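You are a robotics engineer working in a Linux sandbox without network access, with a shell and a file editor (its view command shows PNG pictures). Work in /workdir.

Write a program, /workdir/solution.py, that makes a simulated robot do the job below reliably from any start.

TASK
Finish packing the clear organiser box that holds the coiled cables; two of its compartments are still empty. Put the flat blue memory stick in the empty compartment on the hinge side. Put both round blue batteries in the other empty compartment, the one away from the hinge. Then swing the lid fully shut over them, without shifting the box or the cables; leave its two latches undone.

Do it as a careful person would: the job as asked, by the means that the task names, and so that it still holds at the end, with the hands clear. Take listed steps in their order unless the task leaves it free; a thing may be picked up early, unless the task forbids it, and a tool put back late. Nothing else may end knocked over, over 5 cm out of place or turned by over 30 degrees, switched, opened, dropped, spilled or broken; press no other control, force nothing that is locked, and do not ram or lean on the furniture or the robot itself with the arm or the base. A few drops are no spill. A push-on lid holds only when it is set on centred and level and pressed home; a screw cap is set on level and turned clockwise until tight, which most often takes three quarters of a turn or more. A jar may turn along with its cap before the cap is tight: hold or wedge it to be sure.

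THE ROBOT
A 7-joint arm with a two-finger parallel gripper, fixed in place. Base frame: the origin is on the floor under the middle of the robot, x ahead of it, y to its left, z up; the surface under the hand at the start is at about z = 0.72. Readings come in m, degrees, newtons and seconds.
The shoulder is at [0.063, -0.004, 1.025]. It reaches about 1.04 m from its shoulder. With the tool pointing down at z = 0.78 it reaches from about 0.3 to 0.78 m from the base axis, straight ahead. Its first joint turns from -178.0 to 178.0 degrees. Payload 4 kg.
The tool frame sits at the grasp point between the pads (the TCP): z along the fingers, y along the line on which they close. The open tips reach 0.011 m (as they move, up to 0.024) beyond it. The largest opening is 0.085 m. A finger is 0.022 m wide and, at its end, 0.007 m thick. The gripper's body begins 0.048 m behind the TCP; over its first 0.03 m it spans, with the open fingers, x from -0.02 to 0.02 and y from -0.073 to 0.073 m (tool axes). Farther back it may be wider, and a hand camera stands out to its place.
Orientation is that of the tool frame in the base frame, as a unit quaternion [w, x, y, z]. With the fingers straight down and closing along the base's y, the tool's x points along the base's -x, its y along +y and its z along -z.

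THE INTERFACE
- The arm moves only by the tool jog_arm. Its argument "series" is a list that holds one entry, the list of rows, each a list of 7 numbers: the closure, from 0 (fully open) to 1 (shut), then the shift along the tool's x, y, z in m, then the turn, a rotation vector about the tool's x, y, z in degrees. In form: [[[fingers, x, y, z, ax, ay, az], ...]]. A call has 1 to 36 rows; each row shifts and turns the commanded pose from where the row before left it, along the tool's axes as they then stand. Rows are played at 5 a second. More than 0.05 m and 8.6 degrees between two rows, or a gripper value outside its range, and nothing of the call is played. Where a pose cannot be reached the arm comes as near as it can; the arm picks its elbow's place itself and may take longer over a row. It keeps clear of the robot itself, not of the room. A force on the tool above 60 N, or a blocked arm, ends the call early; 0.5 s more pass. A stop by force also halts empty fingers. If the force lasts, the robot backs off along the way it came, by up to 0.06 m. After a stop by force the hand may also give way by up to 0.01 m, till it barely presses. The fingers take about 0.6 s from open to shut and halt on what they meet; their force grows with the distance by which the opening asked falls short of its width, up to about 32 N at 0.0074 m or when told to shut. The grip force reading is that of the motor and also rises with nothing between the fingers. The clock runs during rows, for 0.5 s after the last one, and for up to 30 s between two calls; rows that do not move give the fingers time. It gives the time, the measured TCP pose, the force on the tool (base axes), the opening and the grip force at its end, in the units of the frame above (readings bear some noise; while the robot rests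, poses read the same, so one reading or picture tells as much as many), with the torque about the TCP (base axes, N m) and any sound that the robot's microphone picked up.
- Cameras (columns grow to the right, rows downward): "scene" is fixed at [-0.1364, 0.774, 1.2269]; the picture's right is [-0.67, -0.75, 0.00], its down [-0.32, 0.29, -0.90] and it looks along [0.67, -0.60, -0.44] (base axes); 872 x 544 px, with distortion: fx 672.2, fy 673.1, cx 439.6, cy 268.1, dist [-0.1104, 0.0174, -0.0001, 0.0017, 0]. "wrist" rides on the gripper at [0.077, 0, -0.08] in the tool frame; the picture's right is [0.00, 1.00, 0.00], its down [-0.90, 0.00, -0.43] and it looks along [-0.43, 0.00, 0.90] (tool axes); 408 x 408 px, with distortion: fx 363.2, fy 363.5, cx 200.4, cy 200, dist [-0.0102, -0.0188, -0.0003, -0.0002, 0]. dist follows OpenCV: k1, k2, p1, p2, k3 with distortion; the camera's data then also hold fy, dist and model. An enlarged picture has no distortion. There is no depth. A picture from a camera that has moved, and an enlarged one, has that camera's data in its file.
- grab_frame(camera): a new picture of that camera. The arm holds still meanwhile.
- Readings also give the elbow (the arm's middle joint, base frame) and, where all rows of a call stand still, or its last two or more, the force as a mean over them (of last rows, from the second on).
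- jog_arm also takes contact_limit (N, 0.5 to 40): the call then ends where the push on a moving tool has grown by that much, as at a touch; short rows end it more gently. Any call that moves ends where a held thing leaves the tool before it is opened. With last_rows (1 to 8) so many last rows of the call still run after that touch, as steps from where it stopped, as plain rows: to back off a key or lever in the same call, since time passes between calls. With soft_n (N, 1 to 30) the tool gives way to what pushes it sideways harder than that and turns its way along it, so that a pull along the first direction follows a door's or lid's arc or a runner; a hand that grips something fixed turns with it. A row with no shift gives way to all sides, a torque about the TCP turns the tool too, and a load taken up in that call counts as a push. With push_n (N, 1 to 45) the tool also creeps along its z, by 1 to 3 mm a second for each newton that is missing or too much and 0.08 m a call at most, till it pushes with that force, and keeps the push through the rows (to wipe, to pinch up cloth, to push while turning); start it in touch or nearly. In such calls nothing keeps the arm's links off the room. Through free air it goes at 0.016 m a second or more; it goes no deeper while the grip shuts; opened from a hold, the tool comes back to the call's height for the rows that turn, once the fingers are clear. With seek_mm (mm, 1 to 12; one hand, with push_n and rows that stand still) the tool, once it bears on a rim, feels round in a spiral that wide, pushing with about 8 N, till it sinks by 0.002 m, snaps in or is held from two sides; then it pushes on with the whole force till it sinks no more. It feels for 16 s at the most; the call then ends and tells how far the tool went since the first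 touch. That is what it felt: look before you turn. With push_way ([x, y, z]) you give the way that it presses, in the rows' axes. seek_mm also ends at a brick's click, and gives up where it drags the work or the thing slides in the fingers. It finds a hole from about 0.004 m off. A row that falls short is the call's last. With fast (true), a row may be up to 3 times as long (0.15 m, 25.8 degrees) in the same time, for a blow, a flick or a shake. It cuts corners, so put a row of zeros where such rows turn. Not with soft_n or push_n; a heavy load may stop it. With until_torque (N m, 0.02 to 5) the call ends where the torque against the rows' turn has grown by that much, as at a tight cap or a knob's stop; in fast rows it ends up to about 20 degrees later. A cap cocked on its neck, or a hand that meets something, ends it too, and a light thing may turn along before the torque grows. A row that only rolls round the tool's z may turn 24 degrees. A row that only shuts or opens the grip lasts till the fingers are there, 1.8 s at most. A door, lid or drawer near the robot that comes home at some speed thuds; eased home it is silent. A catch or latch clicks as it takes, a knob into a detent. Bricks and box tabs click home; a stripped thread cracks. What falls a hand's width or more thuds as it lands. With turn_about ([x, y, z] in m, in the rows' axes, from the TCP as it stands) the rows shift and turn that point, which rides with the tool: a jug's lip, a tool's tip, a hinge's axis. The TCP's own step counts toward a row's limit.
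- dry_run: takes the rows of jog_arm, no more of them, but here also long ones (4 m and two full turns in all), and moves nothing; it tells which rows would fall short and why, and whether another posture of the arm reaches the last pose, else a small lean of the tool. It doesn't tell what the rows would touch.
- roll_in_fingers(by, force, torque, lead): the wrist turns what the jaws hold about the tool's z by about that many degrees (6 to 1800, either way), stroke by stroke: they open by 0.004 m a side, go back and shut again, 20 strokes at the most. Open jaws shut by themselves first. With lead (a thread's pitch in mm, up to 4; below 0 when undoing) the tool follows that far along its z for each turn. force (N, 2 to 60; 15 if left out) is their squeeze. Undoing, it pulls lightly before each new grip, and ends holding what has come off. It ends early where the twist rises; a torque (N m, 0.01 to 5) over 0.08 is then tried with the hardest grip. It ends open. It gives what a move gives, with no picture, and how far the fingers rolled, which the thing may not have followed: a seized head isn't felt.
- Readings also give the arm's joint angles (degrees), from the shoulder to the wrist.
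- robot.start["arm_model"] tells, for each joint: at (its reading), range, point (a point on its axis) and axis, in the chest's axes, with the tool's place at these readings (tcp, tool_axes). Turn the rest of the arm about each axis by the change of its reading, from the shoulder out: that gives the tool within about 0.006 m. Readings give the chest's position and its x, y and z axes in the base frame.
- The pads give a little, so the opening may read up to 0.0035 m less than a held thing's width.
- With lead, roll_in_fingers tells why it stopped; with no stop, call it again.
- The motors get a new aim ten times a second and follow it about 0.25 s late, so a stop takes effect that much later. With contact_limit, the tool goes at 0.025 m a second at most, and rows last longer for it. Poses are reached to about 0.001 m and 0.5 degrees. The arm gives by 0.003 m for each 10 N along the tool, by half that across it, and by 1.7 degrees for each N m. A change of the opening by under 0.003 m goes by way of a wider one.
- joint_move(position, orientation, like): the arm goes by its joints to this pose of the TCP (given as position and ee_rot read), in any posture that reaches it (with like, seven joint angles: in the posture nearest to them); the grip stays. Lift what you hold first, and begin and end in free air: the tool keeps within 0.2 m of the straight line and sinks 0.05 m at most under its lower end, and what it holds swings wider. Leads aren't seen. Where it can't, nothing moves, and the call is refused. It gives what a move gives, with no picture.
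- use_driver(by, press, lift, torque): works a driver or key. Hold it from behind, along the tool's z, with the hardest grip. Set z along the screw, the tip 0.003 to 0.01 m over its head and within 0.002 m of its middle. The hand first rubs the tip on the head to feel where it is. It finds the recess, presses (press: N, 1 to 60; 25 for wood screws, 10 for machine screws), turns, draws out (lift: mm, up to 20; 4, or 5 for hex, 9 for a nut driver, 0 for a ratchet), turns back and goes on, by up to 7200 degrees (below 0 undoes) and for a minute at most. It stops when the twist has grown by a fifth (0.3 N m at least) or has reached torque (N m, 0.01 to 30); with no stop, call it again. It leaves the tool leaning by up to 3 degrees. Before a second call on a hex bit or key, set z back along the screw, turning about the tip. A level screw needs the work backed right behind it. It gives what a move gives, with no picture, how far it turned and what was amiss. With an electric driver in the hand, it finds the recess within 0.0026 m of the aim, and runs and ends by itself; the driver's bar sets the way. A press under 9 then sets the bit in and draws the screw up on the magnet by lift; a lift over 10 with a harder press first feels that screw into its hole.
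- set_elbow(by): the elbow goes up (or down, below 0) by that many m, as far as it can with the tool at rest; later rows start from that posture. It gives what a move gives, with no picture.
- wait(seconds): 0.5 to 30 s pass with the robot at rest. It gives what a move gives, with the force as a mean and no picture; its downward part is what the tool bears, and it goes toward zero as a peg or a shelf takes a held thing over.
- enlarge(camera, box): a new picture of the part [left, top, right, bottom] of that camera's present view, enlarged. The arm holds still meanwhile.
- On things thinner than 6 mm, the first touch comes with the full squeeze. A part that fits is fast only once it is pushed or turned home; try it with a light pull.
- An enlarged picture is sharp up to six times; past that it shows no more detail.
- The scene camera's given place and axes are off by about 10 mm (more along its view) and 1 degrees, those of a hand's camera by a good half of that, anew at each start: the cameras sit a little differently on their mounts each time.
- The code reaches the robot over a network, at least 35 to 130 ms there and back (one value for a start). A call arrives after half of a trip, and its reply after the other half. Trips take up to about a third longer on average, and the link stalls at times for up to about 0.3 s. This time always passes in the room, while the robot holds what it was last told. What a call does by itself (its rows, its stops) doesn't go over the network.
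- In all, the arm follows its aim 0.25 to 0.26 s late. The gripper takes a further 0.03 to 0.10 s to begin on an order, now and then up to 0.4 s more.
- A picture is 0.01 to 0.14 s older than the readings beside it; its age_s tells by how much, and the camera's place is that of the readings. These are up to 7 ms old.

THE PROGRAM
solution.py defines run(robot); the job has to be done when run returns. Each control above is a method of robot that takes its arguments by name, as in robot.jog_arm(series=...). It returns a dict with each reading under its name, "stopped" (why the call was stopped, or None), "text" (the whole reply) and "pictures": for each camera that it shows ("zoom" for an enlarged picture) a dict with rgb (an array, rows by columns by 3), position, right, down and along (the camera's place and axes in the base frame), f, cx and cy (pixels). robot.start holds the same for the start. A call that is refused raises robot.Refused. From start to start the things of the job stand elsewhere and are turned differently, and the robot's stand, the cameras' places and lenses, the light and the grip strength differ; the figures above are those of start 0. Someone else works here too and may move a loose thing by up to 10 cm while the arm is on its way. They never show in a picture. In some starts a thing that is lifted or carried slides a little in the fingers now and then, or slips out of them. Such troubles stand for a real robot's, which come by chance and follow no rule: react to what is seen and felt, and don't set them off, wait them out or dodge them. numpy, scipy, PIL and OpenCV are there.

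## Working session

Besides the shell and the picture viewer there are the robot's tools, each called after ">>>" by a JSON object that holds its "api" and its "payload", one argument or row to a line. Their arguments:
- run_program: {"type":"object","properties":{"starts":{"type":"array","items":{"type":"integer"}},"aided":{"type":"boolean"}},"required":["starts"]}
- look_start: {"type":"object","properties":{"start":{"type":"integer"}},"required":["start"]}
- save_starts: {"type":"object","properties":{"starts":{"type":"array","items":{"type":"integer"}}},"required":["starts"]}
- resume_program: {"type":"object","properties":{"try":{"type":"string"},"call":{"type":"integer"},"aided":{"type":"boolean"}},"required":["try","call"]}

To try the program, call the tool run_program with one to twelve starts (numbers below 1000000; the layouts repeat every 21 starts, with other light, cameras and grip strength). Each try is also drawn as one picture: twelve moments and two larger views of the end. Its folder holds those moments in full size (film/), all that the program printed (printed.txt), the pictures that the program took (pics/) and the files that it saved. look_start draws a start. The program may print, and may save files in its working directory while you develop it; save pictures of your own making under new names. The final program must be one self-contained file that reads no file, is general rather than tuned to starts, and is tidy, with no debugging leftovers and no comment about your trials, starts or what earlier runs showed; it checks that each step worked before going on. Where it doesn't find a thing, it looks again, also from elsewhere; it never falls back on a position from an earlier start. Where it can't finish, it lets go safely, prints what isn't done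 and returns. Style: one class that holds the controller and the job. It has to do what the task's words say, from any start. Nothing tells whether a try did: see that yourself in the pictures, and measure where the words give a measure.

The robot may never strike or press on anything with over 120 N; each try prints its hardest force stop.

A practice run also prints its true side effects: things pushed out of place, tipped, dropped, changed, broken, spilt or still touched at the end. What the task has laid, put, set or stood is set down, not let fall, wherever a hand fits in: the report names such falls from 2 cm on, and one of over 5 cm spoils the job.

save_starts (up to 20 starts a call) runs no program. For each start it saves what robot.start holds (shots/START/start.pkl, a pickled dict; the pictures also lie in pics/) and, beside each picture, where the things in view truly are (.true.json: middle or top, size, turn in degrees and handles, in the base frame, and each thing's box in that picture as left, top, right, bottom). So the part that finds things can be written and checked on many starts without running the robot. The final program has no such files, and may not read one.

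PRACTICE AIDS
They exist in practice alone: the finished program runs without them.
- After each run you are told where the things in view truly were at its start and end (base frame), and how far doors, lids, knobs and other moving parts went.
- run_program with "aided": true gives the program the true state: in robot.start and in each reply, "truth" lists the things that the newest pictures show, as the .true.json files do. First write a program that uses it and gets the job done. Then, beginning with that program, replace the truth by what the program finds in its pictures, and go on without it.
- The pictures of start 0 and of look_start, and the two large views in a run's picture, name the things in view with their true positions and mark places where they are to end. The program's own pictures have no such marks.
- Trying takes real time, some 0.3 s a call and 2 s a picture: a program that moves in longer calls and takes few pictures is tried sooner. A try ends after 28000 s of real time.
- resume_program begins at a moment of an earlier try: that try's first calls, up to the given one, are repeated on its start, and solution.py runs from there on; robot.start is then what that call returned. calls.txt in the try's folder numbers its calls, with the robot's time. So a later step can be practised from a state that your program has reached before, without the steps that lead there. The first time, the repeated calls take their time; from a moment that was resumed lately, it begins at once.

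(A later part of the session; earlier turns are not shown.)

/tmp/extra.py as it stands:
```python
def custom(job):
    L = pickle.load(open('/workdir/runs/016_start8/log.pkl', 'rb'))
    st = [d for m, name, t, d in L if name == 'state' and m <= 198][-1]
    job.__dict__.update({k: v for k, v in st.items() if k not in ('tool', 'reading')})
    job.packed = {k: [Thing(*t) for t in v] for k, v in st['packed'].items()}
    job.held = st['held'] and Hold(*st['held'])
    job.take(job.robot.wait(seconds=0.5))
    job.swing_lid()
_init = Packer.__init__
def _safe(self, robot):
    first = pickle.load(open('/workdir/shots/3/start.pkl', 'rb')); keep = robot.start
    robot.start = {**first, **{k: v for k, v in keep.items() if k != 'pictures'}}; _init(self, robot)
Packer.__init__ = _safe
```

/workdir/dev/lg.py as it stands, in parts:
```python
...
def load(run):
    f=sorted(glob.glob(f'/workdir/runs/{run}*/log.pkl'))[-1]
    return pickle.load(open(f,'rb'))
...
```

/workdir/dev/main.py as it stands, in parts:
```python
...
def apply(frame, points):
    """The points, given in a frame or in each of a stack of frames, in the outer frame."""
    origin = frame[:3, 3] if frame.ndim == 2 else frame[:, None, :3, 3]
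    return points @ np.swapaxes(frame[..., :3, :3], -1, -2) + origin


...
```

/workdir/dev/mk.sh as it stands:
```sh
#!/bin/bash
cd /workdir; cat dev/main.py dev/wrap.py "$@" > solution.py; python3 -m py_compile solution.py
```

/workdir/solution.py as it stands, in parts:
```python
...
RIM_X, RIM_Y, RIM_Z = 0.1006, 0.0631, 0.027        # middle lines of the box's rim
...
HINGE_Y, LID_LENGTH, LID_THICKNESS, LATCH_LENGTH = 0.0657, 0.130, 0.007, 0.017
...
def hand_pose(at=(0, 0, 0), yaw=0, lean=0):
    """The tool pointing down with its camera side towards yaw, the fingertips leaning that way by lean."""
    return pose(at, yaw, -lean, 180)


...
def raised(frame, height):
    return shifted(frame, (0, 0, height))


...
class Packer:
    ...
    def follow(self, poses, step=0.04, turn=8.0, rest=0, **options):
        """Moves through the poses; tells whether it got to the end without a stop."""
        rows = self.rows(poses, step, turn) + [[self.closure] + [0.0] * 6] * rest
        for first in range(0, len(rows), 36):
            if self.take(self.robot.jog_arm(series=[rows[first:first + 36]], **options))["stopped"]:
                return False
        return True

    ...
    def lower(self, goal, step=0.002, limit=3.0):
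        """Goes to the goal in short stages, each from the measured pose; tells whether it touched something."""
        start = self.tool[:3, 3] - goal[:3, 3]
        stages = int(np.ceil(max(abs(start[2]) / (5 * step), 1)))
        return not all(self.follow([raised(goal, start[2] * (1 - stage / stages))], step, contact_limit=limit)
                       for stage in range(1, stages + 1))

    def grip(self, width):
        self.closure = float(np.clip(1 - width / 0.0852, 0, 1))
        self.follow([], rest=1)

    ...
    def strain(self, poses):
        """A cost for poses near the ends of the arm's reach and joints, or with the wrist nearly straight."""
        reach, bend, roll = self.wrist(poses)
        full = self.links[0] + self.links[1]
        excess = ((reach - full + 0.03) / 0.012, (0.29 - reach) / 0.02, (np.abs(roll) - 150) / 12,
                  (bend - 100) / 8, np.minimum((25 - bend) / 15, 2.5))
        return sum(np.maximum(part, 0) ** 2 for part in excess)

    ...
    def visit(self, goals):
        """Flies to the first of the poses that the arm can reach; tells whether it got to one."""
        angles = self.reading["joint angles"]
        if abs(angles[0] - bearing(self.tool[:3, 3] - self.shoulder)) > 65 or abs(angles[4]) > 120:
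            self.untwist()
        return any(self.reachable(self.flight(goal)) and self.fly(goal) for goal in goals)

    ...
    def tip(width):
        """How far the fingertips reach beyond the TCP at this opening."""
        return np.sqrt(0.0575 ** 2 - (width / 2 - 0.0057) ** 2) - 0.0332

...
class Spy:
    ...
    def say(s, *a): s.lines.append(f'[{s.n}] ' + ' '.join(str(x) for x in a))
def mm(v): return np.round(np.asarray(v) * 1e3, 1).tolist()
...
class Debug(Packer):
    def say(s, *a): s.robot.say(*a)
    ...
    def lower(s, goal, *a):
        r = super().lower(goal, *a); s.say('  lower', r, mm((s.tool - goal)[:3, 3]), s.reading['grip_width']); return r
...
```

>>> {"api": "run_program", "payload": {
  "starts": [51,73,54,62,63,69,71,74],
  "aided": true
}}

```text
start 51: the program ran to its end; ended at 353 s after 218 calls; force stops 0; side effects: none; picture: runs/030_start51/film.png
truly, at the start (base frame, m): usb stick middle [0.626, 0.295, 0.724], turned 176.0 degrees; organiser box back right compartment top [0.359, 0.596, 0.722], turned 0.0 degrees; aa battery middle [0.344, 0.441, 0.727], turned -113.0 degrees; organiser box front right compartment top [0.359, 0.534, 0.722], turned 0.0 degrees; aa battery middle [0.539, 0.445, 0.727], turned 3.0 degrees; organiser box lid middle [0.292, 0.635, 0.813], turned to 88.0 degrees (shut 0.0, open 200.0); marker pen middle [0.392, 0.375, 0.729], turned 0.0 degrees
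truly, at the end (base frame, m): usb stick middle [0.361, 0.6, 0.727], turned 135.0 degrees; organiser box back right compartment top [0.359, 0.6, 0.722], turned 0.0 degrees; aa battery middle [0.359, 0.541, 0.729], turned 179.0 degrees; organiser box front right compartment top [0.359, 0.537, 0.722], turned 0.0 degrees; aa battery middle [0.363, 0.517, 0.729], turned 3.0 degrees; organiser box lid middle [0.292, 0.568, 0.753], turned to -0.0 degrees (shut 0.0, open 200.0); right organiser box latch middle [0.348, 0.494, 0.75], turned to 88.0 degrees (shut 0.0, open 110.0); left organiser box latch middle [0.236, 0.494, 0.75], turned to 88.0 degrees (shut 0.0, open 110.0); coiled ivory cable small plug middle [0.303, 0.512, 0.735], turned -92.0 degrees; coiled ivory cable wide plug middle [0.296, 0.553, 0.734], turned -66.0 degrees; coiled ivory cable middle [0.289, 0.535, 0.727]; back middle coiled white cable wide plug middle [0.299, 0.587, 0.735], turned 134.0 degrees; clear organiser box middle [0.292, 0.566, 0.733], turned 0.0 degrees; front left coiled white cable wide plug middle [0.225, 0.522, 0.733], turned 125.0 degrees; front left coiled white cable middle [0.227, 0.538, 0.727]; back middle coiled white cable small plug middle [0.273, 0.613, 0.738], turned 127.0 degrees
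truly, parts that move: organiser box lid turns from 0 (shut) to 200 (open) degrees: 88 at the start, -0 to 88 on the way, -0 at the end; right organiser box latch turns from 0 (shut) to 110 (open) degrees: 88 at the start, 88 to 88 on the way, 88 at the end; left organiser box latch turns from 0 (shut) to 110 (open) degrees: 88 at the start, 88 to 88 on the way, 88 at the end; right bench drawer slides from 0 (shut) to 360 (open) mm: 0 at the start, 0 to 0 on the way, 0 at the end
The stick and both batteries are packed and the lid is shut.

start 73: the program ran to its end; ended at 348 s after 210 calls; force stops 0; side effects: none; picture: runs/030_start73/film.png
truly, at the start (base frame, m): usb stick middle [0.329, 0.29, 0.724], turned -177.0 degrees; organiser box back right compartment top [0.351, 0.546, 0.722], turned 0.0 degrees; aa battery middle [0.432, 0.586, 0.727], turned 61.0 degrees; organiser box front right compartment top [0.351, 0.483, 0.722], turned 0.0 degrees; aa battery middle [0.431, 0.45, 0.727], turned -85.0 degrees; organiser box lid middle [0.284, 0.585, 0.813], turned to 87.8 degrees (shut 0.0, open 200.0); marker pen middle [0.384, 0.325, 0.729], turned 0.0 degrees; right organiser box latch middle [0.34, 0.579, 0.887], turned to 88.0 degrees (shut 0.0, open 110.0); left organiser box latch middle [0.228, 0.579, 0.887], turned to 88.0 degrees (shut 0.0, open 110.0); coiled ivory cable small plug middle [0.295, 0.459, 0.734], turned -91.0 degrees; coiled ivory cable middle [0.281, 0.482, 0.727]; coiled ivory cable wide plug middle [0.29, 0.501, 0.734], turned -68.0 degrees; front left coiled white cable wide plug middle [0.216, 0.468, 0.734], turned 121.0 degrees
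truly, at the end (base frame, m): usb stick middle [0.356, 0.546, 0.727], turned 132.0 degrees; organiser box back right compartment top [0.351, 0.547, 0.722], turned 0.0 degrees; aa battery middle [0.352, 0.494, 0.729], turned 0.0 degrees; organiser box front right compartment top [0.351, 0.484, 0.722], turned 0.0 degrees; aa battery middle [0.354, 0.466, 0.729], turned -177.0 degrees; organiser box lid middle [0.285, 0.515, 0.753], turned to -0.0 degrees (shut 0.0, open 200.0); right organiser box latch middle [0.341, 0.442, 0.75], turned to 88.0 degrees (shut 0.0, open 110.0); left organiser box latch middle [0.229, 0.442, 0.75], turned to 88.0 degrees (shut 0.0, open 110.0); coiled ivory cable small plug middle [0.295, 0.459, 0.734], turned -91.0 degrees; coiled ivory cable wide plug middle [0.29, 0.501, 0.734], turned -68.0 degrees; coiled ivory cable middle [0.281, 0.483, 0.727]; back middle coiled white cable wide plug middle [0.291, 0.534, 0.735], turned 133.0 degrees; clear organiser box middle [0.285, 0.513, 0.733], turned 0.0 degrees; front left coiled white cable wide plug middle [0.217, 0.469, 0.734], turned 122.0 degrees; back middle coiled white cable small plug middle [0.265, 0.559, 0.74], turned 129.0 degrees; front left coiled white cable middle [0.219, 0.486, 0.727]
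truly, parts that move: organiser box lid turns from 0 (shut) to 200 (open) degrees: 87.8 at the start, -0 to 87.8 on the way, -0 at the end; right organiser box latch turns from 0 (shut) to 110 (open) degrees: 88 at the start, 88 to 88 on the way, 88 at the end; left organiser box latch turns from 0 (shut) to 110 (open) degrees: 88 at the start, 88 to 88 on the way, 88 at the end
The stick and both batteries are packed and the lid is shut.

start 54: the program ran to its end; ended at 354 s after 220 calls; force stops 0; side effects: none; picture: runs/030_start54/film.png
truly, at the start (base frame, m): usb stick middle [0.537, 0.371, 0.724], turned 47.0 degrees; organiser box back right compartment top [0.212, 0.546, 0.722], turned 0.0 degrees; aa battery middle [0.266, 0.616, 0.727], turned -152.0 degrees; organiser box front right compartment top [0.212, 0.484, 0.722], turned 0.0 degrees; aa battery middle [0.315, 0.485, 0.727], turned -141.0 degrees; organiser box lid middle [0.145, 0.585, 0.813], turned to 87.9 degrees (shut 0.0, open 200.0); coiled ivory cable small plug middle [0.155, 0.459, 0.734], turned -92.0 degrees; front left coiled white cable wide plug middle [0.077, 0.468, 0.734], turned 122.0 degrees; coiled ivory cable wide plug middle [0.15, 0.501, 0.734], turned -67.0 degrees; coiled ivory cable middle [0.142, 0.482, 0.727]; front left coiled white cable middle [0.081, 0.485, 0.727]; front left coiled white cable small plug middle [0.06, 0.501, 0.733], turned 118.0 degrees; marker pen middle [0.245, 0.325, 0.729], turned 0.0 degrees; back left coiled white cable small plug middle [0.064, 0.529, 0.736], turned -138.0 degrees; clear organiser box middle [0.145, 0.513, 0.733], turned 0.0 degrees; back middle coiled white cable wide plug middle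 [0.148, 0.533, 0.734], turned 131.0 degrees
truly, at the end (base frame, m): usb stick middle [0.212, 0.548, 0.727], turned -34.0 degrees; organiser box back right compartment top [0.212, 0.547, 0.722], turned 0.0 degrees; aa battery middle [0.213, 0.496, 0.729], turned 176.0 degrees; organiser box front right compartment top [0.212, 0.484, 0.722], turned 0.0 degrees; aa battery middle [0.21, 0.466, 0.729], turned 178.0 degrees; organiser box lid middle [0.145, 0.515, 0.753], turned to -0.0 degrees (shut 0.0, open 200.0); left organiser box latch middle [0.089, 0.442, 0.75], turned to 88.0 degrees (shut 0.0, open 110.0); right organiser box latch middle [0.201, 0.442, 0.75], turned to 88.0 degrees (shut 0.0, open 110.0); coiled ivory cable small plug middle [0.155, 0.459, 0.734], turned -92.0 degrees; coiled ivory cable wide plug middle [0.15, 0.501, 0.734], turned -67.0 degrees; coiled ivory cable middle [0.142, 0.483, 0.727]; back middle coiled white cable wide plug middle [0.148, 0.534, 0.734], turned 132.0 degrees; front left coiled white cable wide plug middle [0.078, 0.469, 0.734], turned 124.0 degrees; clear organiser box middle [0.145, 0.514, 0.733], turned 0.0 degrees; front left coiled white cable middle [0.08, 0.486, 0.727]; front left coiled white cable small plug middle [0.06, 0.502, 0.734], turned 117.0 degrees
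truly, parts that move: organiser box lid turns from 0 (shut) to 200 (open) degrees: 87.9 at the start, -0 to 88 on the way, -0 at the end; right organiser box latch turns from 0 (shut) to 110 (open) degrees: 88 at the start, 88 to 88 on the way, 88 at the end; left organiser box latch turns from 0 (shut) to 110 (open) degrees: 88 at the start, 88 to 88 on the way, 88 at the end; right bench drawer slides from 0 (shut) to 360 (open) mm: 0 at the start, 0 to 0 on the way, 0 at the end
The stick and both batteries are packed and the lid is shut.

start 62: the program ran to its end; ended at 402 s after 252 calls; force stops 0; side effects: none; picture: runs/030_start62/film.png
truly, at the start (base frame, m): usb stick middle [0.403, 0.511, 0.724], turned 177.0 degrees; organiser box back right compartment top [0.267, 0.465, 0.722], turned 0.0 degrees; aa battery middle [0.347, 0.406, 0.727], turned -170.0 degrees; organiser box front right compartment top [0.267, 0.402, 0.722], turned 0.0 degrees; aa battery middle [0.589, 0.335, 0.727], turned 27.0 degrees; organiser box lid middle [0.2, 0.503, 0.813], turned to 87.6 degrees (shut 0.0, open 200.0); right organiser box latch middle [0.256, 0.496, 0.887], turned to 88.0 degrees (shut 0.0, open 110.0); left organiser box latch middle [0.144, 0.496, 0.887], turned to 88.0 degrees (shut 0.0, open 110.0); coiled ivory cable small plug middle [0.212, 0.377, 0.734], turned -91.0 degrees; coiled ivory cable wide plug middle [0.207, 0.419, 0.734], turned -69.0 degrees; back middle coiled white cable wide plug middle [0.205, 0.451, 0.734], turned 131.0 degrees; coiled ivory cable middle [0.198, 0.4, 0.727]; clear organiser box middle [0.2, 0.431, 0.733], turned 0.0 degrees; back middle coiled white cable small plug middle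 [0.181, 0.477, 0.736], turned 131.0 degrees; back middle coiled white cable middle [0.203, 0.467, 0.728]; front left coiled white cable wide plug middle [0.133, 0.387, 0.734], turned 122.0 degrees
truly, at the end (base frame, m): usb stick middle [0.27, 0.464, 0.727], turned 133.0 degrees; organiser box back right compartment top [0.267, 0.464, 0.722], turned 0.0 degrees; aa battery middle [0.267, 0.408, 0.729], turned 178.0 degrees; organiser box front right compartment top [0.267, 0.401, 0.722], turned 0.0 degrees; aa battery middle [0.267, 0.384, 0.729], turned 1.0 degrees; organiser box lid middle [0.2, 0.433, 0.753], turned to -0.0 degrees (shut 0.0, open 200.0); right organiser box latch middle [0.256, 0.359, 0.75], turned to 88.0 degrees (shut 0.0, open 110.0); left organiser box latch middle [0.144, 0.359, 0.75], turned to 88.0 degrees (shut 0.0, open 110.0); coiled ivory cable small plug middle [0.212, 0.377, 0.734], turned -91.0 degrees; coiled ivory cable wide plug middle [0.207, 0.419, 0.734], turned -69.0 degrees; coiled ivory cable middle [0.199, 0.4, 0.727]; back middle coiled white cable wide plug middle [0.205, 0.451, 0.734], turned 131.0 degrees; clear organiser box middle [0.2, 0.431, 0.733], turned 0.0 degrees; front left coiled white cable wide plug middle [0.133, 0.387, 0.734], turned 123.0 degrees; front left coiled white cable middle [0.136, 0.404, 0.727]; back middle coiled white cable small plug middle [0.181, 0.477, 0.734], turned 128.0 degrees
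truly, parts that move: organiser box lid turns from 0 (shut) to 200 (open) degrees: 87.6 at the start, -0 to 87.7 on the way, -0 at the end; right organiser box latch turns from 0 (shut) to 110 (open) degrees: 88 at the start, 88 to 88 on the way, 88 at the end; left organiser box latch turns from 0 (shut) to 110 (open) degrees: 88 at the start, 88 to 88 on the way, 88 at the end; right bench drawer slides from 0 (shut) to 360 (open) mm: 0 at the start, 0 to 0 on the way, 0 at the end
The stick and both batteries are packed and the lid is shut.

start 63: the program ran to its end; ended at 356 s after 207 calls; force stops 0; side effects: none; picture: runs/030_start63/film.png
truly, at the start (base frame, m): usb stick middle [0.31, 0.378, 0.724], turned -145.0 degrees; organiser box back right compartment top [0.413, 0.501, 0.722], turned -45.0 degrees; aa battery middle [0.448, 0.305, 0.727], turned -39.0 degrees; organiser box front right compartment top [0.369, 0.457, 0.722], turned -45.0 degrees; aa battery middle [0.651, 0.091, 0.727], turned -74.0 degrees; organiser box lid middle [0.393, 0.576, 0.813], turned to 87.8 degrees (shut 0.0, open 200.0)
truly, at the end (base frame, m): usb stick middle [0.411, 0.501, 0.727], turned 3.0 degrees; organiser box back right compartment top [0.412, 0.5, 0.722], turned -45.0 degrees; aa battery middle [0.378, 0.464, 0.729], turned -48.0 degrees; organiser box front right compartment top [0.368, 0.456, 0.722], turned -45.0 degrees; aa battery middle [0.36, 0.45, 0.729], turned -49.0 degrees; organiser box lid middle [0.343, 0.525, 0.753], turned to -0.0 degrees (shut 0.0, open 200.0); right organiser box latch middle [0.33, 0.434, 0.75], turned to 88.0 degrees (shut 0.0, open 110.0); left organiser box latch middle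 [0.251, 0.513, 0.75], turned to 88.0 degrees (shut 0.0, open 110.0); coiled ivory cable small plug middle [0.311, 0.478, 0.733], turned -136.0 degrees; coiled ivory cable wide plug middle [0.338, 0.511, 0.734], turned -115.0 degrees; back middle coiled white cable wide plug middle [0.375, 0.523, 0.74], turned 141.0 degrees; coiled ivory cable middle [0.318, 0.504, 0.727]; clear organiser box middle [0.342, 0.524, 0.733], turned -45.0 degrees; front left coiled white cable wide plug middle [0.262, 0.541, 0.734], turned 76.0 degrees; front left coiled white cable middle [0.276, 0.551, 0.727]; back left coiled white cable wide plug middle [0.328, 0.581, 0.734], turned 165.0 degrees
truly, parts that move: organiser box lid turns from 0 (shut) to 200 (open) degrees: 87.8 at the start, -0 to 88.3 on the way, -0 at the end; right organiser box latch turns from 0 (shut) to 110 (open) degrees: 88 at the start, 88 to 88 on the way, 88 at the end; left organiser box latch turns from 0 (shut) to 110 (open) degrees: 88 at the start, 88 to 88 on the way, 88 at the end; right bench drawer slides from 0 (shut) to 360 (open) mm: 0 at the start, 0 to 0 on the way, 0 at the end
The stick and both batteries are packed and the lid is shut.

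start 69: the program ran to its end; ended at 416 s after 264 calls; force stops 0; side effects: none; picture: runs/030_start69/film.png
truly, at the start (base frame, m): usb stick middle [0.639, 0.359, 0.724], turned -139.0 degrees; organiser box back right compartment top [0.267, 0.527, 0.722], turned 0.0 degrees; aa battery middle [0.353, 0.378, 0.727], turned -129.0 degrees; organiser box front right compartment top [0.267, 0.464, 0.722], turned 0.0 degrees; aa battery middle [0.585, 0.561, 0.727], turned -118.0 degrees; organiser box lid middle [0.2, 0.565, 0.813], turned to 87.7 degrees (shut 0.0, open 200.0); right organiser box latch middle [0.256, 0.559, 0.887], turned to 88.0 degrees (shut 0.0, open 110.0); left organiser box latch middle [0.144, 0.559, 0.887], turned to 88.0 degrees (shut 0.0, open 110.0); coiled ivory cable small plug middle [0.209, 0.439, 0.736], turned -94.0 degrees; coiled ivory cable wide plug middle [0.205, 0.481, 0.734], turned -68.0 degrees; coiled ivory cable middle [0.198, 0.463, 0.727]; front left coiled white cable wide plug middle [0.133, 0.449, 0.734], turned 123.0 degrees; back middle coiled white cable wide plug middle [0.203, 0.513, 0.734], turned 130.0 degrees; clear organiser box middle [0.2, 0.493, 0.733], turned 0.0 degrees; marker pen middle [0.3, 0.305, 0.729], turned 0.0 degrees; front left coiled white cable middle [0.135, 0.466, 0.727]
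truly, at the end (base frame, m): usb stick middle [0.269, 0.527, 0.727], turned 133.0 degrees; organiser box back right compartment top [0.267, 0.527, 0.722], turned 0.0 degrees; aa battery middle [0.266, 0.47, 0.729], turned 179.0 degrees; organiser box front right compartment top [0.267, 0.464, 0.722], turned 0.0 degrees; aa battery middle [0.268, 0.445, 0.729], turned 0.0 degrees; organiser box lid middle [0.2, 0.495, 0.753], turned to -0.0 degrees (shut 0.0, open 200.0); right organiser box latch middle [0.256, 0.422, 0.75], turned to 88.0 degrees (shut 0.0, open 110.0); left organiser box latch middle [0.144, 0.421, 0.75], turned to 88.0 degrees (shut 0.0, open 110.0); coiled ivory cable small plug middle [0.209, 0.439, 0.735], turned -94.0 degrees; coiled ivory cable wide plug middle [0.205, 0.481, 0.734], turned -67.0 degrees; coiled ivory cable middle [0.198, 0.463, 0.727]; back middle coiled white cable wide plug middle [0.203, 0.513, 0.734], turned 130.0 degrees; front left coiled white cable wide plug middle [0.133, 0.449, 0.734], turned 124.0 degrees; clear organiser box middle [0.2, 0.493, 0.733], turned 0.0 degrees; front left coiled white cable middle [0.135, 0.466, 0.727]; back left coiled white cable wide plug middle [0.148, 0.528, 0.737], turned -139.0 degrees
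truly, parts that move: organiser box lid turns from 0 (shut) to 200 (open) degrees: 87.7 at the start, -0 to 87.7 on the way, -0 at the end; right organiser box latch turns from 0 (shut) to 110 (open) degrees: 88 at the start, 88 to 88 on the way, 88 at the end; left organiser box latch turns from 0 (shut) to 110 (open) degrees: 88 at the start, 88 to 88 on the way, 88 at the end; right bench drawer slides from 0 (shut) to 360 (open) mm: 0 at the start, 0 to 0 on the way, 0 at the end
The stick and both batteries are packed and the lid is shut.

start 71: the program ran to its end; ended at 359 s after 208 calls; force stops 0; side effects: none; picture: runs/030_start71/film.png
truly, at the start (base frame, m): usb stick middle [0.285, 0.392, 0.724], turned 79.0 degrees; organiser box back right compartment top [0.267, 0.56, 0.722], turned 0.0 degrees; aa battery middle [0.386, 0.438, 0.727], turned 163.0 degrees; organiser box front right compartment top [0.267, 0.497, 0.722], turned 0.0 degrees; aa battery middle [0.725, 0.515, 0.727], turned -147.0 degrees; organiser box lid middle [0.2, 0.598, 0.813], turned to 87.6 degrees (shut 0.0, open 200.0); front left coiled white cable wide plug middle [0.133, 0.481, 0.733], turned 121.0 degrees; front left coiled white cable small plug middle [0.116, 0.519, 0.734], turned 106.0 degrees; front left coiled white cable middle [0.135, 0.499, 0.727]; back left coiled white cable small plug middle [0.12, 0.542, 0.734], turned -137.0 degrees; coiled ivory cable small plug middle [0.212, 0.472, 0.733], turned -90.0 degrees; back left coiled white cable wide plug middle [0.151, 0.558, 0.735], turned -150.0 degrees; coiled ivory cable middle [0.198, 0.496, 0.727]; coiled ivory cable wide plug middle [0.207, 0.515, 0.734], turned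 -69.0 degrees; back left coiled white cable middle [0.131, 0.561, 0.727]; clear organiser box middle [0.2, 0.526, 0.733], turned 0.0 degrees
truly, at the end (base frame, m): usb stick middle [0.268, 0.561, 0.727], turned -42.0 degrees; organiser box back right compartment top [0.267, 0.56, 0.722], turned 0.0 degrees; aa battery middle [0.269, 0.521, 0.729], turned -180.0 degrees; organiser box front right compartment top [0.268, 0.498, 0.722], turned 0.0 degrees; aa battery middle [0.27, 0.474, 0.729], turned 0.0 degrees; organiser box lid middle [0.201, 0.529, 0.753], turned to -0.0 degrees (shut 0.0, open 200.0); right organiser box latch middle [0.257, 0.455, 0.75], turned to 88.0 degrees (shut 0.0, open 110.0); left organiser box latch middle [0.145, 0.455, 0.75], turned to 88.0 degrees (shut 0.0, open 110.0); coiled ivory cable wide plug middle [0.207, 0.515, 0.734], turned -69.0 degrees; coiled ivory cable small plug middle [0.212, 0.473, 0.733], turned -90.0 degrees; coiled ivory cable middle [0.198, 0.496, 0.727]; back middle coiled white cable wide plug middle [0.205, 0.547, 0.734], turned 131.0 degrees; clear organiser box middle [0.201, 0.527, 0.733], turned 0.0 degrees; front left coiled white cable wide plug middle [0.133, 0.482, 0.733], turned 122.0 degrees; back middle coiled white cable small plug middle [0.181, 0.571, 0.737], turned 133.0 degrees; front left coiled white cable middle [0.135, 0.499, 0.727]
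truly, parts that move: organiser box lid turns from 0 (shut) to 200 (open) degrees: 87.6 at the start, -0 to 87.6 on the way, -0 at the end; right organiser box latch turns from 0 (shut) to 110 (open) degrees: 88 at the start, 88 to 88 on the way, 88 at the end; left organiser box latch turns from 0 (shut) to 110 (open) degrees: 88 at the start, 88 to 88 on the way, 88 at the end; right bench drawer slides from 0 (shut) to 360 (open) mm: 0 at the start, 0 to 0 on the way, 0 at the end
The stick and both batteries are packed and the lid is shut.

start 74: the program ran to its end; ended at 344 s after 199 calls; force stops 0; side effects: none; picture: runs/030_start74/film.png
truly, at the start (base frame, m): usb stick middle [0.271, 0.35, 0.724], turned 105.0 degrees; organiser box back right compartment top [0.267, 0.641, 0.722], turned 0.0 degrees; aa battery middle [0.465, 0.474, 0.727], turned 2.0 degrees; organiser box front right compartment top [0.267, 0.578, 0.722], turned 0.0 degrees; aa battery middle [0.609, 0.489, 0.727], turned -17.0 degrees; organiser box lid middle [0.2, 0.68, 0.813], turned to 87.7 degrees (shut 0.0, open 200.0); marker pen middle [0.3, 0.42, 0.729], turned 0.0 degrees; coiled ivory cable small plug middle [0.21, 0.554, 0.734], turned -93.0 degrees; right organiser box latch middle [0.256, 0.674, 0.887], turned to 88.0 degrees (shut 0.0, open 110.0); coiled ivory cable middle [0.197, 0.577, 0.727]; coiled ivory cable wide plug middle [0.205, 0.596, 0.734], turned -69.0 degrees; front left coiled white cable wide plug middle [0.133, 0.563, 0.734], turned 121.0 degrees
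truly, at the end (base frame, m): usb stick middle [0.269, 0.642, 0.727], turned -48.0 degrees; organiser box back right compartment top [0.267, 0.643, 0.722], turned 0.0 degrees; aa battery middle [0.267, 0.587, 0.729], turned 0.0 degrees; organiser box front right compartment top [0.267, 0.58, 0.722], turned 0.0 degrees; aa battery middle [0.267, 0.561, 0.729], turned 0.0 degrees; organiser box lid middle [0.2, 0.611, 0.753], turned to -0.0 degrees (shut 0.0, open 200.0); left organiser box latch middle [0.144, 0.537, 0.75], turned to 88.0 degrees (shut 0.0, open 110.0); right organiser box latch middle [0.256, 0.538, 0.75], turned to 88.0 degrees (shut 0.0, open 110.0); coiled ivory cable small plug middle [0.21, 0.555, 0.734], turned -93.0 degrees; coiled ivory cable wide plug middle [0.205, 0.597, 0.734], turned -69.0 degrees; coiled ivory cable middle [0.197, 0.579, 0.727]; back middle coiled white cable wide plug middle [0.207, 0.63, 0.734], turned 134.0 degrees; front left coiled white cable wide plug middle [0.133, 0.565, 0.734], turned 123.0 degrees; clear organiser box middle [0.2, 0.609, 0.733], turned 0.0 degrees; back middle coiled white cable small plug middle [0.181, 0.657, 0.74], turned 126.0 degrees; front left coiled white cable middle [0.135, 0.581, 0.727]
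truly, parts that move: organiser box lid turns from 0 (shut) to 200 (open) degrees: 87.7 at the start, -0 to 87.7 on the way, -0 at the end; right organiser box latch turns from 0 (shut) to 110 (open) degrees: 88 at the start, 88 to 88 on the way, 88 at the end; left organiser box latch turns from 0 (shut) to 110 (open) degrees: 88 at the start, 88 to 88 on the way, 88 at the end
The stick and both batteries are packed and the lid is shut.
```

```bash
cd /workdir; python3 dev/odd.py 030; cp dev/main.py dev/main_v6.py
```

```text
== 030_start51 moved 215 ends [1.1, 0.5, 0.3] inspects 5
  go [68.1,31.8,12.1] e[0.4,-0.4,-0.2] [66.4,-27,13.7] e[-0.2,-0.2,-1.6] [66.5,-38.1,19.2] e[-0.9,-0.4,-0.2]
  [195] thud
== 030_start54 moved 198 ends [1.9, 0.5, 0.3] inspects 5
  go [69.2,31.4,14.6] e[-0.5,-0.7,0.6] [67,-26.5,12] e[0.4,0.4,0.6] [65.8,-34.7,18.9] e[-0.6,0.4,-0.2]
  [71]   ends [-0.1,-1.9] true-est [-0.4,-0.1,0.3] tilt 11 est -10 | [71]   fit 1 stick [0.7,0,-0.7] [0,2.8,0] misfit 0.1 SLID | [198] thud
== 030_start62 moved  ends [0.4, 0.7, 0.6] inspects 6
  go [69.2,31.8,10.8] e[-0.7,0.2,0.5] [67.3,-25.6,14.1] e[-0.4,0,1] [65.5,-34.3,23.4] e[-0.3,0.5,0.7]
  [55] STOP stopped in row 9: the held thing left the tool; the commanded pose is now the measured one | [228] thud | [234] JOINT_MOVE
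== 030_start63 moved 160 ends [0.5, 0.2, 25.2] inspects 3
  go [65.9,30.8,10.8] e[-1,-0.4,0] [67.4,-25.7,12.7] e[-0.1,0.1,0.5] [65.4,-34.4,22.7] e[-0.4,-0.4,0.7]
  [112] survey ((0.58,),) | [150]   ends [0,-25.2] true-est [-0.6,-0.4,1.2] tilt 6 est 0 | [186] thud
== 030_start69 moved  ends [0.1, 1.3, 1.3] inspects 7
  go [69,31.8,10] e[-1.2,-0.2,0] [66.2,-26.2,14] e[-0.1,0,-0.8] [66.6,-40.1,19.1] e[0.6,-0.3,0.1]
  [68] STOP stopped in row 17: the held thing left the tool; the commanded pose is now the measured one | [240] thud | [247] JOINT_MOVE
== 030_start71 moved 108,182 ends [4.8, 1.0, 1.1, 1.5] inspects 4
  go [66.5,31.4,10.9] e[-0.6,0,1.3] [68,-26,13] e[-0.8,0.1,-0.6] T[66.4,-39.6,21.8] e[0.3,0.4,-3.3]
  [53]   ends [1.8,-4.8] true-est [0,0,-2.1] tilt 6 est -1 | [53]   fit 1 stick [1.3,0,-3.2] [0,3.3,0] misfit 0.1 SLID | [120] inspect [717.8,550.7] None | [184] thud | [190] JOINT_MOVE
== 030_start73 moved 207 ends [0.3, 0.9, 0.4] inspects 4
  go [70.7,30.6,11.1] e[0,0,-1.1] [66.5,-26,10.7] e[-1.6,0,-1.7] [65.2,-34.6,18.1] e[0,0.3,-1.1]
  [187] thud
== 030_start74 moved 106 ends [1.6, 2.3, 1.0] inspects 3
  go [68.5,31.2,9.1] e[0.1,-0.7,0.7] [67,-25.9,13] e[-0.4,-0.4,-0.3] [66.9,-37.1,19.4] e[-0.5,-0.5,1]
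  [97]   ends [-1.5,2.3] true-est [-1.7,-0.4,0.5] tilt 10 est -3 | [97]   fit 1 battery [-1.5,0,0.8] [0,-2,0] misfit 0.1 SLID | [176] thud
030_start51 {'pen': 0, 'cable': 4, 'box': 3} F4
030_start54 {'cable': 1, 'pen': 0, 'box': 1} F2
030_start62 [55 LOST usb after 5s at [0.347, 0.406, 0.727] tilt 0] {'cable': 2, 'box': 0, 'pen': 0} F2
030_start63 {'cable': 1, 'box': 1, 'pen': 0} F2
030_start69 [68 LOST usb after 6s at [0.447, 0.455, 0.724] tilt 0] {'cable': 1, 'box': 0, 'pen': 0} F2
030_start71 [147 slide aa  [-1.8 -0.3  2.5] tilt 25 w 0.0142 after 21s] {'cable': 2, 'box': 1, 'pen': 0} F3
030_start73 {'pen': 0, 'cable': 1, 'box': 1} F2
030_start74 {'pen': 0, 'cable': 2, 'box': 1} F2
```

```bash
cd /workdir/dev; cat > t6.py <<'E'
from lg import *
import pickle
L=load('030_start51'); last=None
for n,name,a,o in L:
    if name=='state': continue
    T={t['name']:t for t in o.get('truth',[])}
    if n>186 and name!='dry_run':
        b=T.get('clear organiser box'); l=T.get('organiser box lid')
        print(n,name,np.round(o['position'],4),o['wrist_force'],b and b['centre'],l and {k:v for k,v in l.items() if k in('angle','value','turned','open')}, a.get('contact_limit'))
print(l)
def fk(model,q):
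    R=np.eye(4); pts=[]
    for at,p,ax,v in zip(model['at'],model['point'],model['axis'],q):
        pts.append(apply(R,np.array(p)))
        M=np.eye(4); M[:3,:3]=Rotation.from_rotvec(np.array(ax)*(v-at),degrees=True).as_matrix(); M[:3,3]=p-M[:3,:3]@p; R=R@M
    return np.array(pts+[apply(R,np.array(model['tcp']))])+[0,0,1.025]
model=pickle.load(open('/workdir/shots/0/start.pkl','rb'))['arm_model']
for r in ('030_start62','030_start69','030_start71','029_start1012','029_start1010'):
    L=[l for l in load(r) if l[1]!='state']
    for i,(n,name,a,o) in enumerate(L):
        if name=='joint_move':
            q0=np.array(L[i-1][3]['joint angles']); q1=np.array(o['joint angles']); print(r,q0,q1)
            for s in (0,.25,.5,.75,1): f=fk(model,q0+s*(q1-q0)); print('   tcp',f[-1].round(2),'wrist',f[5].round(2),'elbow',f[3].round(2))
E
python3 t6.py
```

```text
187 jog_arm [0.199  0.5439 1.0659] [0.6, -0.4, -0.3] None {} NoneTraceback (most recent call last):
  File "/workdir/dev/t6.py", line 9, in <module>
    print(n,name,np.round(o['position'],4),o['wrist_force'],b and b['centre'],l and {k:v for k,v in l.items() if k in('angle','value','turned','open')}, a.get('contact_limit'))
                          ~^^^^^^^^^^^^
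KeyError: 'position'
```

```bash
cd /workdir/dev; sed -i "s/if n>186 and name!='dry_run':/if n>176 and name!='dry_run':/; s/print(n,name,np.round(o\['position'\],4),o\['wrist_force'\],/print(n,name,o.get('position'),o.get('wrist_force'),/; s/q0=np.array(L\[i-1\]\[3\]\['joint angles'\])/q0=np.array([l[3]['joint angles'] for l in L[:i] if 'joint angles' in l[3]][-1])/" t6.py; python3 t6.py
```

```text
177 grab_frame None None [0.292, 0.563, 0.733] {} None
178 enlarge None None [0.292, 0.563, 0.733] {} None
179 jog_arm [0.3596, 0.5528, 0.9386] [0.2, 0.0, 0.5] [0.292, 0.563, 0.733] {} None
180 grab_frame None None [0.292, 0.563, 0.733] {} None
181 enlarge None None [0.292, 0.563, 0.733] {} None
182 jog_arm [0.3595, 0.5528, 0.9386] [0.1, 1.2, 0.3] [0.292, 0.563, 0.733] {} None
184 jog_arm [0.3198, 0.524, 1.0651] [0.7, -0.5, -0.7] [0.292, 0.563, 0.733] {} None
185 grab_frame None None [0.292, 0.563, 0.733] {} None
187 jog_arm [0.199, 0.5439, 1.0659] [0.6, -0.4, -0.3] None {} None
188 grab_frame None None None {} None
190 jog_arm [0.1993, 0.544, 1.0659] [0.0, 0.2, 0.5] None {} None
191 jog_arm [0.2855, 0.6188, 0.9203] [-0.3, -0.2, -0.4] [0.292, 0.563, 0.733] {} None
192 jog_arm [0.2841, 0.619, 0.9209] [0.0, 0.9, 0.0] [0.292, 0.563, 0.733] {} None
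193 jog_arm [0.285, 0.6189, 0.8651] [0.6, 0.0, 0.4] [0.292, 0.563, 0.733] {} 3.0
194 jog_arm [0.2855, 0.5162, 0.8035] [-0.4, 0.5, -0.4] [0.292, 0.563, 0.733] {} None
195 jog_arm [0.2829, 0.5034, 0.7841] [-0.2, 0.1, -0.8] [0.292, 0.563, 0.733] {} None
196 jog_arm [0.2854, 0.49, 0.7838] [0.7, -0.4, 0.1] [0.292, 0.563, 0.733] {} None
197 jog_arm [0.2838, 0.4751, 0.795] [-0.3, 0.4, 0.0] [0.292, 0.563, 0.733] {} None
198 jog_arm [0.2842, 0.4765, 0.8254] [-1.6, 0.0, 0.6] [0.292, 0.563, 0.733] {} None
199 jog_arm [0.2823, 0.4756, 0.9359] [0.6, 0.9, 0.1] [0.292, 0.563, 0.733] {} None
200 jog_arm [0.2823, 0.4757, 0.9357] [-0.3, 0.1, -0.8] [0.292, 0.563, 0.733] {} None
202 jog_arm [0.3206, 0.5241, 1.0632] [-0.3, -0.7, -0.8] [0.292, 0.563, 0.733] {} None
203 grab_frame None None [0.292, 0.563, 0.733] {} None
205 jog_arm [0.1996, 0.5459, 1.0661] [0.3, 1.0, 0.2] None {} None
206 grab_frame None None None {} None
207 jog_arm [0.1997, 0.5459, 1.0661] [0.5, 1.1, 1.3] None {} None
209 jog_arm [0.293, 0.5183, 0.8186] [0.3, 0.7, 1.0] [0.292, 0.563, 0.733] {} None
210 jog_arm [0.2927, 0.5187, 0.8067] [-1.0, 0.4, 0.7] [0.292, 0.563, 0.733] {} 3.0
211 jog_arm [0.2915, 0.5188, 0.796] [0.8, 0.5, 0.1] [0.292, 0.563, 0.733] {} 3.0
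212 jog_arm [0.2925, 0.5201, 0.7847] [0.0, 0.5, 0.4] [0.292, 0.563, 0.733] {} 3.0
213 jog_arm [0.2933, 0.5199, 0.7823] [1.1, -0.1, -0.5] [0.292, 0.563, 0.733] {} 3.0
214 jog_arm [0.292, 0.5191, 0.7803] [-0.1, 0.1, -0.1] [0.292, 0.563, 0.733] {} 3.0
215 jog_arm [0.2927, 0.5191, 0.7792] [-0.5, 0.3, 0.8] [0.292, 0.566, 0.733] {} 3.0
216 jog_arm [0.2924, 0.5196, 0.7891] [0.3, 0.8, -0.4] [0.292, 0.566, 0.733] {} None
217 jog_arm [0.2941, 0.5184, 0.8192] [0.2, 0.5, 0.4] [0.292, 0.566, 0.733] {} None
218 jog_arm [0.2931, 0.5191, 0.9355] [0.0, 0.2, -0.9] [0.292, 0.566, 0.733] {} None
{'name': 'organiser box lid', 'centre': [0.292, 0.568, 0.753], 'handles': [[0.292, 0.504, 0.751]], 'moves': 'turns', 'axis': [-1.0, 0.0, 0.0], 'pivot': [0.292, 0.634, 0.747], 'now': -0.0, 'shut_open': [0.0, 200.0]}
030_start62 [-28.3  52.9 -77.6 128.9 -25.5  32.    0.9] [67.9 15.8 -1.9 87.2  0.7 77.1 -0.5]
   tcp [0.19 0.33 1.  ] wrist [0.35 0.11 1.13] elbow [ 0.35 -0.17  1.28]
   tcp [0.17 0.35 0.93] wrist [0.36 0.21 1.13] elbow [ 0.34 -0.03  1.33]
   tcp [0.18 0.35 0.91] wrist [0.34 0.3  1.17] elbow [0.28 0.07 1.37]
   tcp [0.2  0.37 0.95] wrist [0.29 0.37 1.25] elbow [0.19 0.12 1.41]
   tcp [0.21 0.39 1.05] wrist [0.21 0.39 1.36] elbow [0.11 0.1  1.43]
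030_start69 [-14.2  47.  -67.6 123.6 -41.5  33.3  12.4] [70.7 15.5 -1.8 87.5  0.4 76.9 -0.2]
   tcp [0.19 0.39 0.99] wrist [0.35 0.17 1.13] elbow [ 0.35 -0.08  1.32]
   tcp [0.16 0.4  0.95] wrist [0.35 0.26 1.14] elbow [0.32 0.02 1.35]
   tcp [0.15 0.4  0.93] wrist [0.31 0.33 1.19] elbow [0.25 0.1  1.39]
   tcp [0.17 0.4  0.97] wrist [0.26 0.38 1.26] elbow [0.17 0.12 1.41]
   tcp [0.19 0.4  1.05] wrist [0.19 0.4  1.36] elbow [0.1  0.1  1.43]
030_start71 [  2.1  35.5 -53.1 114.7 -44.5  41.9   1.8] [71.6 15.8 -2.4 87.   0.6 77.3 -0.7]
   tcp [0.19 0.43 1.  ] wrist [0.35 0.24 1.17] elbow [0.3  0.   1.37]
   tcp [0.16 0.43 0.97] wrist [0.33 0.3  1.19] elbow [0.26 0.06 1.39]
   tcp [0.15 0.42 0.97] wrist [0.29 0.35 1.24] elbow [0.21 0.1  1.41]
   tcp [0.16 0.41 0.99] wrist [0.24 0.39 1.29] elbow [0.15 0.12 1.42]
   tcp [0.18 0.4  1.05] wrist [0.18 0.4  1.36] elbow [0.1  0.11 1.43]
029_start1012 [ 20.5  27.6 -95.6 105.4  44.7  58.5 -40.7] [78.  15.7 -2.5 87.1  0.8 77.2 -0.5]
   tcp [0.07 0.45 1.06] wrist [0.07 0.31 1.34] elbow [0.24 0.05 1.4 ]
   tcp [0.1  0.43 1.02] wrist [0.08 0.36 1.32] elbow [0.2  0.09 1.41]
   tcp [0.12 0.42 1.  ] wrist [0.1  0.4  1.31] elbow [0.16 0.11 1.42]
   tcp [0.13 0.41 1.02] wrist [0.11 0.41 1.33] elbow [0.12 0.12 1.42]
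   tcp [0.13 0.41 1.05] wrist [0.13 0.41 1.36] elbow [0.09 0.11 1.43]
029_start1010 [120.6 -47.7  79.6  95.   46.8  94.2 138.6] [-5.6 15.8  1.9 87.  -0.5 77.4  0.5]
   tcp [ 0.46 -0.05  1.03] wrist [ 0.46 -0.05  1.34] elbow [ 0.23 -0.26  1.31]
   tcp [ 0.41 -0.08  1.16] wrist [ 0.34 -0.08  1.46] elbow [ 0.07 -0.22  1.39]
   tcp [ 0.4  -0.05  1.2 ] wrist [ 0.3  -0.01  1.49] elbow [ 0.01 -0.1   1.43]
   tcp [ 0.43 -0.03  1.15] wrist [0.38 0.03 1.45] elbow [ 0.06 -0.    1.45]
   tcp [ 0.48 -0.05  1.05] wrist [ 0.48 -0.05  1.36] elbow [ 0.17 -0.02  1.43]
```

```bash
cd /workdir; cat dev/res.sh; python3 - <<'E'
import sys; sys.path.insert(0,'/workdir/dev')
from lg import *
L=load('030_start51')
for n,name,a,o in L:
    if name!='state' and n in(214,215): print(a['series'][0][0],len(a['series'][0]),o['text'][:600])
E
```

```text
#!/bin/bash
# res.sh RUNDIR N 'python code using job'
cd /workdir; cat > /tmp/extra.py <<EOF
def custom(job):
    L = pickle.load(open('/workdir/runs/$1/log.pkl', 'rb'))
    st = [d for m, name, t, d in L if name == 'state' and m <= $2][-1]
    job.__dict__.update({k: v for k, v in st.items() if k not in ('tool', 'reading')})
    job.packed = {k: [Thing(Shape(*t[0]), t[1]) for t in v] for k, v in st['packed'].items()}
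    job.held = st['held'] and Thing(Shape(*st['held'][0]), st['held'][1])
    job.take(job.robot.wait(seconds=0.5))
    $3
_init = Packer.__init__
def _safe(self, robot):
    first = pickle.load(open('/workdir/shots/3/start.pkl', 'rb')); keep = robot.start
    robot.start = {**first, **{k: v for k, v in keep.items() if k != 'pictures'}}; _init(self, robot)
Packer.__init__ = _safe
EOF
dev/mk.sh /tmp/extra.py
[0.9061032863849765, -9.995496826144719e-05, 8.639370760397484e-05, 0.0004931105785537238, 0.05733279515849798, -0.038141085512786756, -0.018641059895233344] 6 clock: 346.4
position: [0.292, 0.5191, 0.7803]
ee_rot: [-0.003, 1.0, 0.0, -0.002]
wrist_force: [-0.1, 0.1, -0.1]
ft_torque: [-0.04, -0.02, 0.0]
grip_width: 0.0093
grip_force: 0.2
joint angles: [54.9, 52.9, -20.3, 78.5, 20.2, 51.9, -80.1]
elbow: [0.2555, 0.2693, 1.2798]
joints allow a turn about the tool's z of: [150.0, -280.0]
chest position: [0.0, -0.0001, 1.0247]
chest axes: [[1.0, 0.0, 0.0], [0.0, 1.0, 0.0], [0.0, 0.0, 1.0]]
[0.9061032863849765, 0.00010380682864902235, -3.4581619886913427e-05, 0.0005193504756312624, -0.04914239585014313, 0.03269235901096008, -0.01597805133877143] 7 clock: 348.1
position: [0.2927, 0.5191, 0.7792]
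ee_rot: [-0.003, 1.0, 0.0, 0.0]
wrist_force: [-0.5, 0.3, 0.8]
ft_torque: [-0.02, 0.02, -0.02]
grip_width: 0.0079
grip_force: 0.1
joint angles: [54.9, 52.9, -20.1, 78.5, 20.2, 51.7, -80.2]
elbow: [0.2555, 0.2693, 1.2798]
joints allow a turn about the tool's z of: [150.0, -280.0]
chest position: [0.0, -0.0001, 1.0247]
chest axes: [[1.0, 0.0, 0.0], [0.0, 1.0, 0.0], [0.0, 0.0, 1.0]]
stopped in row 5: the force on the tool changed by as much as was asked; the commanded pose now lies on the row's line, as far along as the tool got
```

```bash
cd /workdir; dev/res.sh 030_start51 208 'trial(job)'; cat >> solution.py <<'E'
def trial(job):
    def where():
        return [t['centre'][:2] for t in job.robot.now if t['name']=='clear organiser box']
    for width, limit, step in [(0.008,3,.0006)]*4+[(0.0,3,.0006)]*4+[(0.0,2,.0004)]*4+[(0.03,3,.0006)]*4+[(0.008,2,.0004)]*4+[(0.008,1.2,.0004)]*4:
        options = job.box @ hand_pose((0, -0.045, RIM_Z + LID_THICKNESS + job.tip(width) + 0.001), np.arange(0, 360, 90))
        shut = options[np.argmin(job.strain(options))]
        job.grip(width)
        if np.linalg.norm((job.tool-shut)[:3,3])>0.03: job.visit([raised(shut,0.04)])
        job.lower(raised(shut, 0.006), 0.003); a=where(); n=job.robot.n
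        touched = job.lower(raised(shut, -0.005), step, limit)
        ws=[l[3]['grip_width'] for l in job.robot.log if l[1]=='jog_arm' and l[0]>=n]
        h=job.tool[2, 3] - shut[2, 3]; f=job.reading['wrist_force']
        job.follow([raised(job.tool, 0.01)], 0.002)
        job.say('T',width,limit,touched,mm(h),f,ws,a,where())
E
python3 -m py_compile solution.py
```

```text
(no output)
```

>>> {"api": "resume_program", "payload": {
  "try": "030_start51",
  "call": 208,
  "aided": true
}}

```text
start 51: the program ran to its end; ended at 572 s after 164 calls; force stops 0; side effects: none; picture: runs/031_start51/film.png
truly, at the start (base frame, m): usb stick middle [0.626, 0.295, 0.724], turned 176.0 degrees; organiser box back right compartment top [0.359, 0.596, 0.722], turned 0.0 degrees; aa battery middle [0.344, 0.441, 0.727], turned -113.0 degrees; organiser box front right compartment top [0.359, 0.534, 0.722], turned 0.0 degrees; aa battery middle [0.539, 0.445, 0.727], turned 3.0 degrees; organiser box lid middle [0.292, 0.635, 0.813], turned to 88.0 degrees (shut 0.0, open 200.0); marker pen middle [0.392, 0.375, 0.729], turned 0.0 degrees
truly, at the end (base frame, m): usb stick middle [0.36, 0.596, 0.727], turned 134.0 degrees; organiser box back right compartment top [0.359, 0.597, 0.722], turned 0.0 degrees; aa battery middle [0.358, 0.54, 0.729], turned 179.0 degrees; organiser box front right compartment top [0.359, 0.534, 0.722], turned 0.0 degrees; aa battery middle [0.362, 0.511, 0.729], turned 0.0 degrees; organiser box lid middle [0.292, 0.566, 0.753], turned to -0.0 degrees (shut 0.0, open 200.0); coiled ivory cable small plug middle [0.303, 0.51, 0.735], turned -92.0 degrees; coiled ivory cable wide plug middle [0.296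, 0.551, 0.734], turned -65.0 degrees; coiled ivory cable middle [0.289, 0.533, 0.727]; right organiser box latch middle [0.348, 0.492, 0.75], turned to 87.9 degrees (shut 0.0, open 110.0); left organiser box latch middle [0.236, 0.492, 0.75], turned to 87.9 degrees (shut 0.0, open 110.0); clear organiser box middle [0.292, 0.564, 0.733], turned 0.0 degrees; back middle coiled white cable wide plug middle [0.3, 0.584, 0.734], turned 135.0 degrees; front left coiled white cable wide plug middle [0.225, 0.52, 0.733], turned 126.0 degrees; front left coiled white cable middle [0.227, 0.536, 0.727]; back middle coiled white cable middle [0.294, 0.599, 0.727]
truly, parts that move: organiser box lid turns from 0 (shut) to 200 (open) degrees: 88 at the start, -0 to 88 on the way, -0 at the end; right organiser box latch turns from 0 (shut) to 110 (open) degrees: 88 at the start, 87.9 to 88 on the way, 87.9 at the end; left organiser box latch turns from 0 (shut) to 110 (open) degrees: 88 at the start, 87.9 to 88 on the way, 87.9 at the end; right bench drawer slides from 0 (shut) to 360 (open) mm: 0 at the start, 0 to 0 on the way, 0 at the end
```

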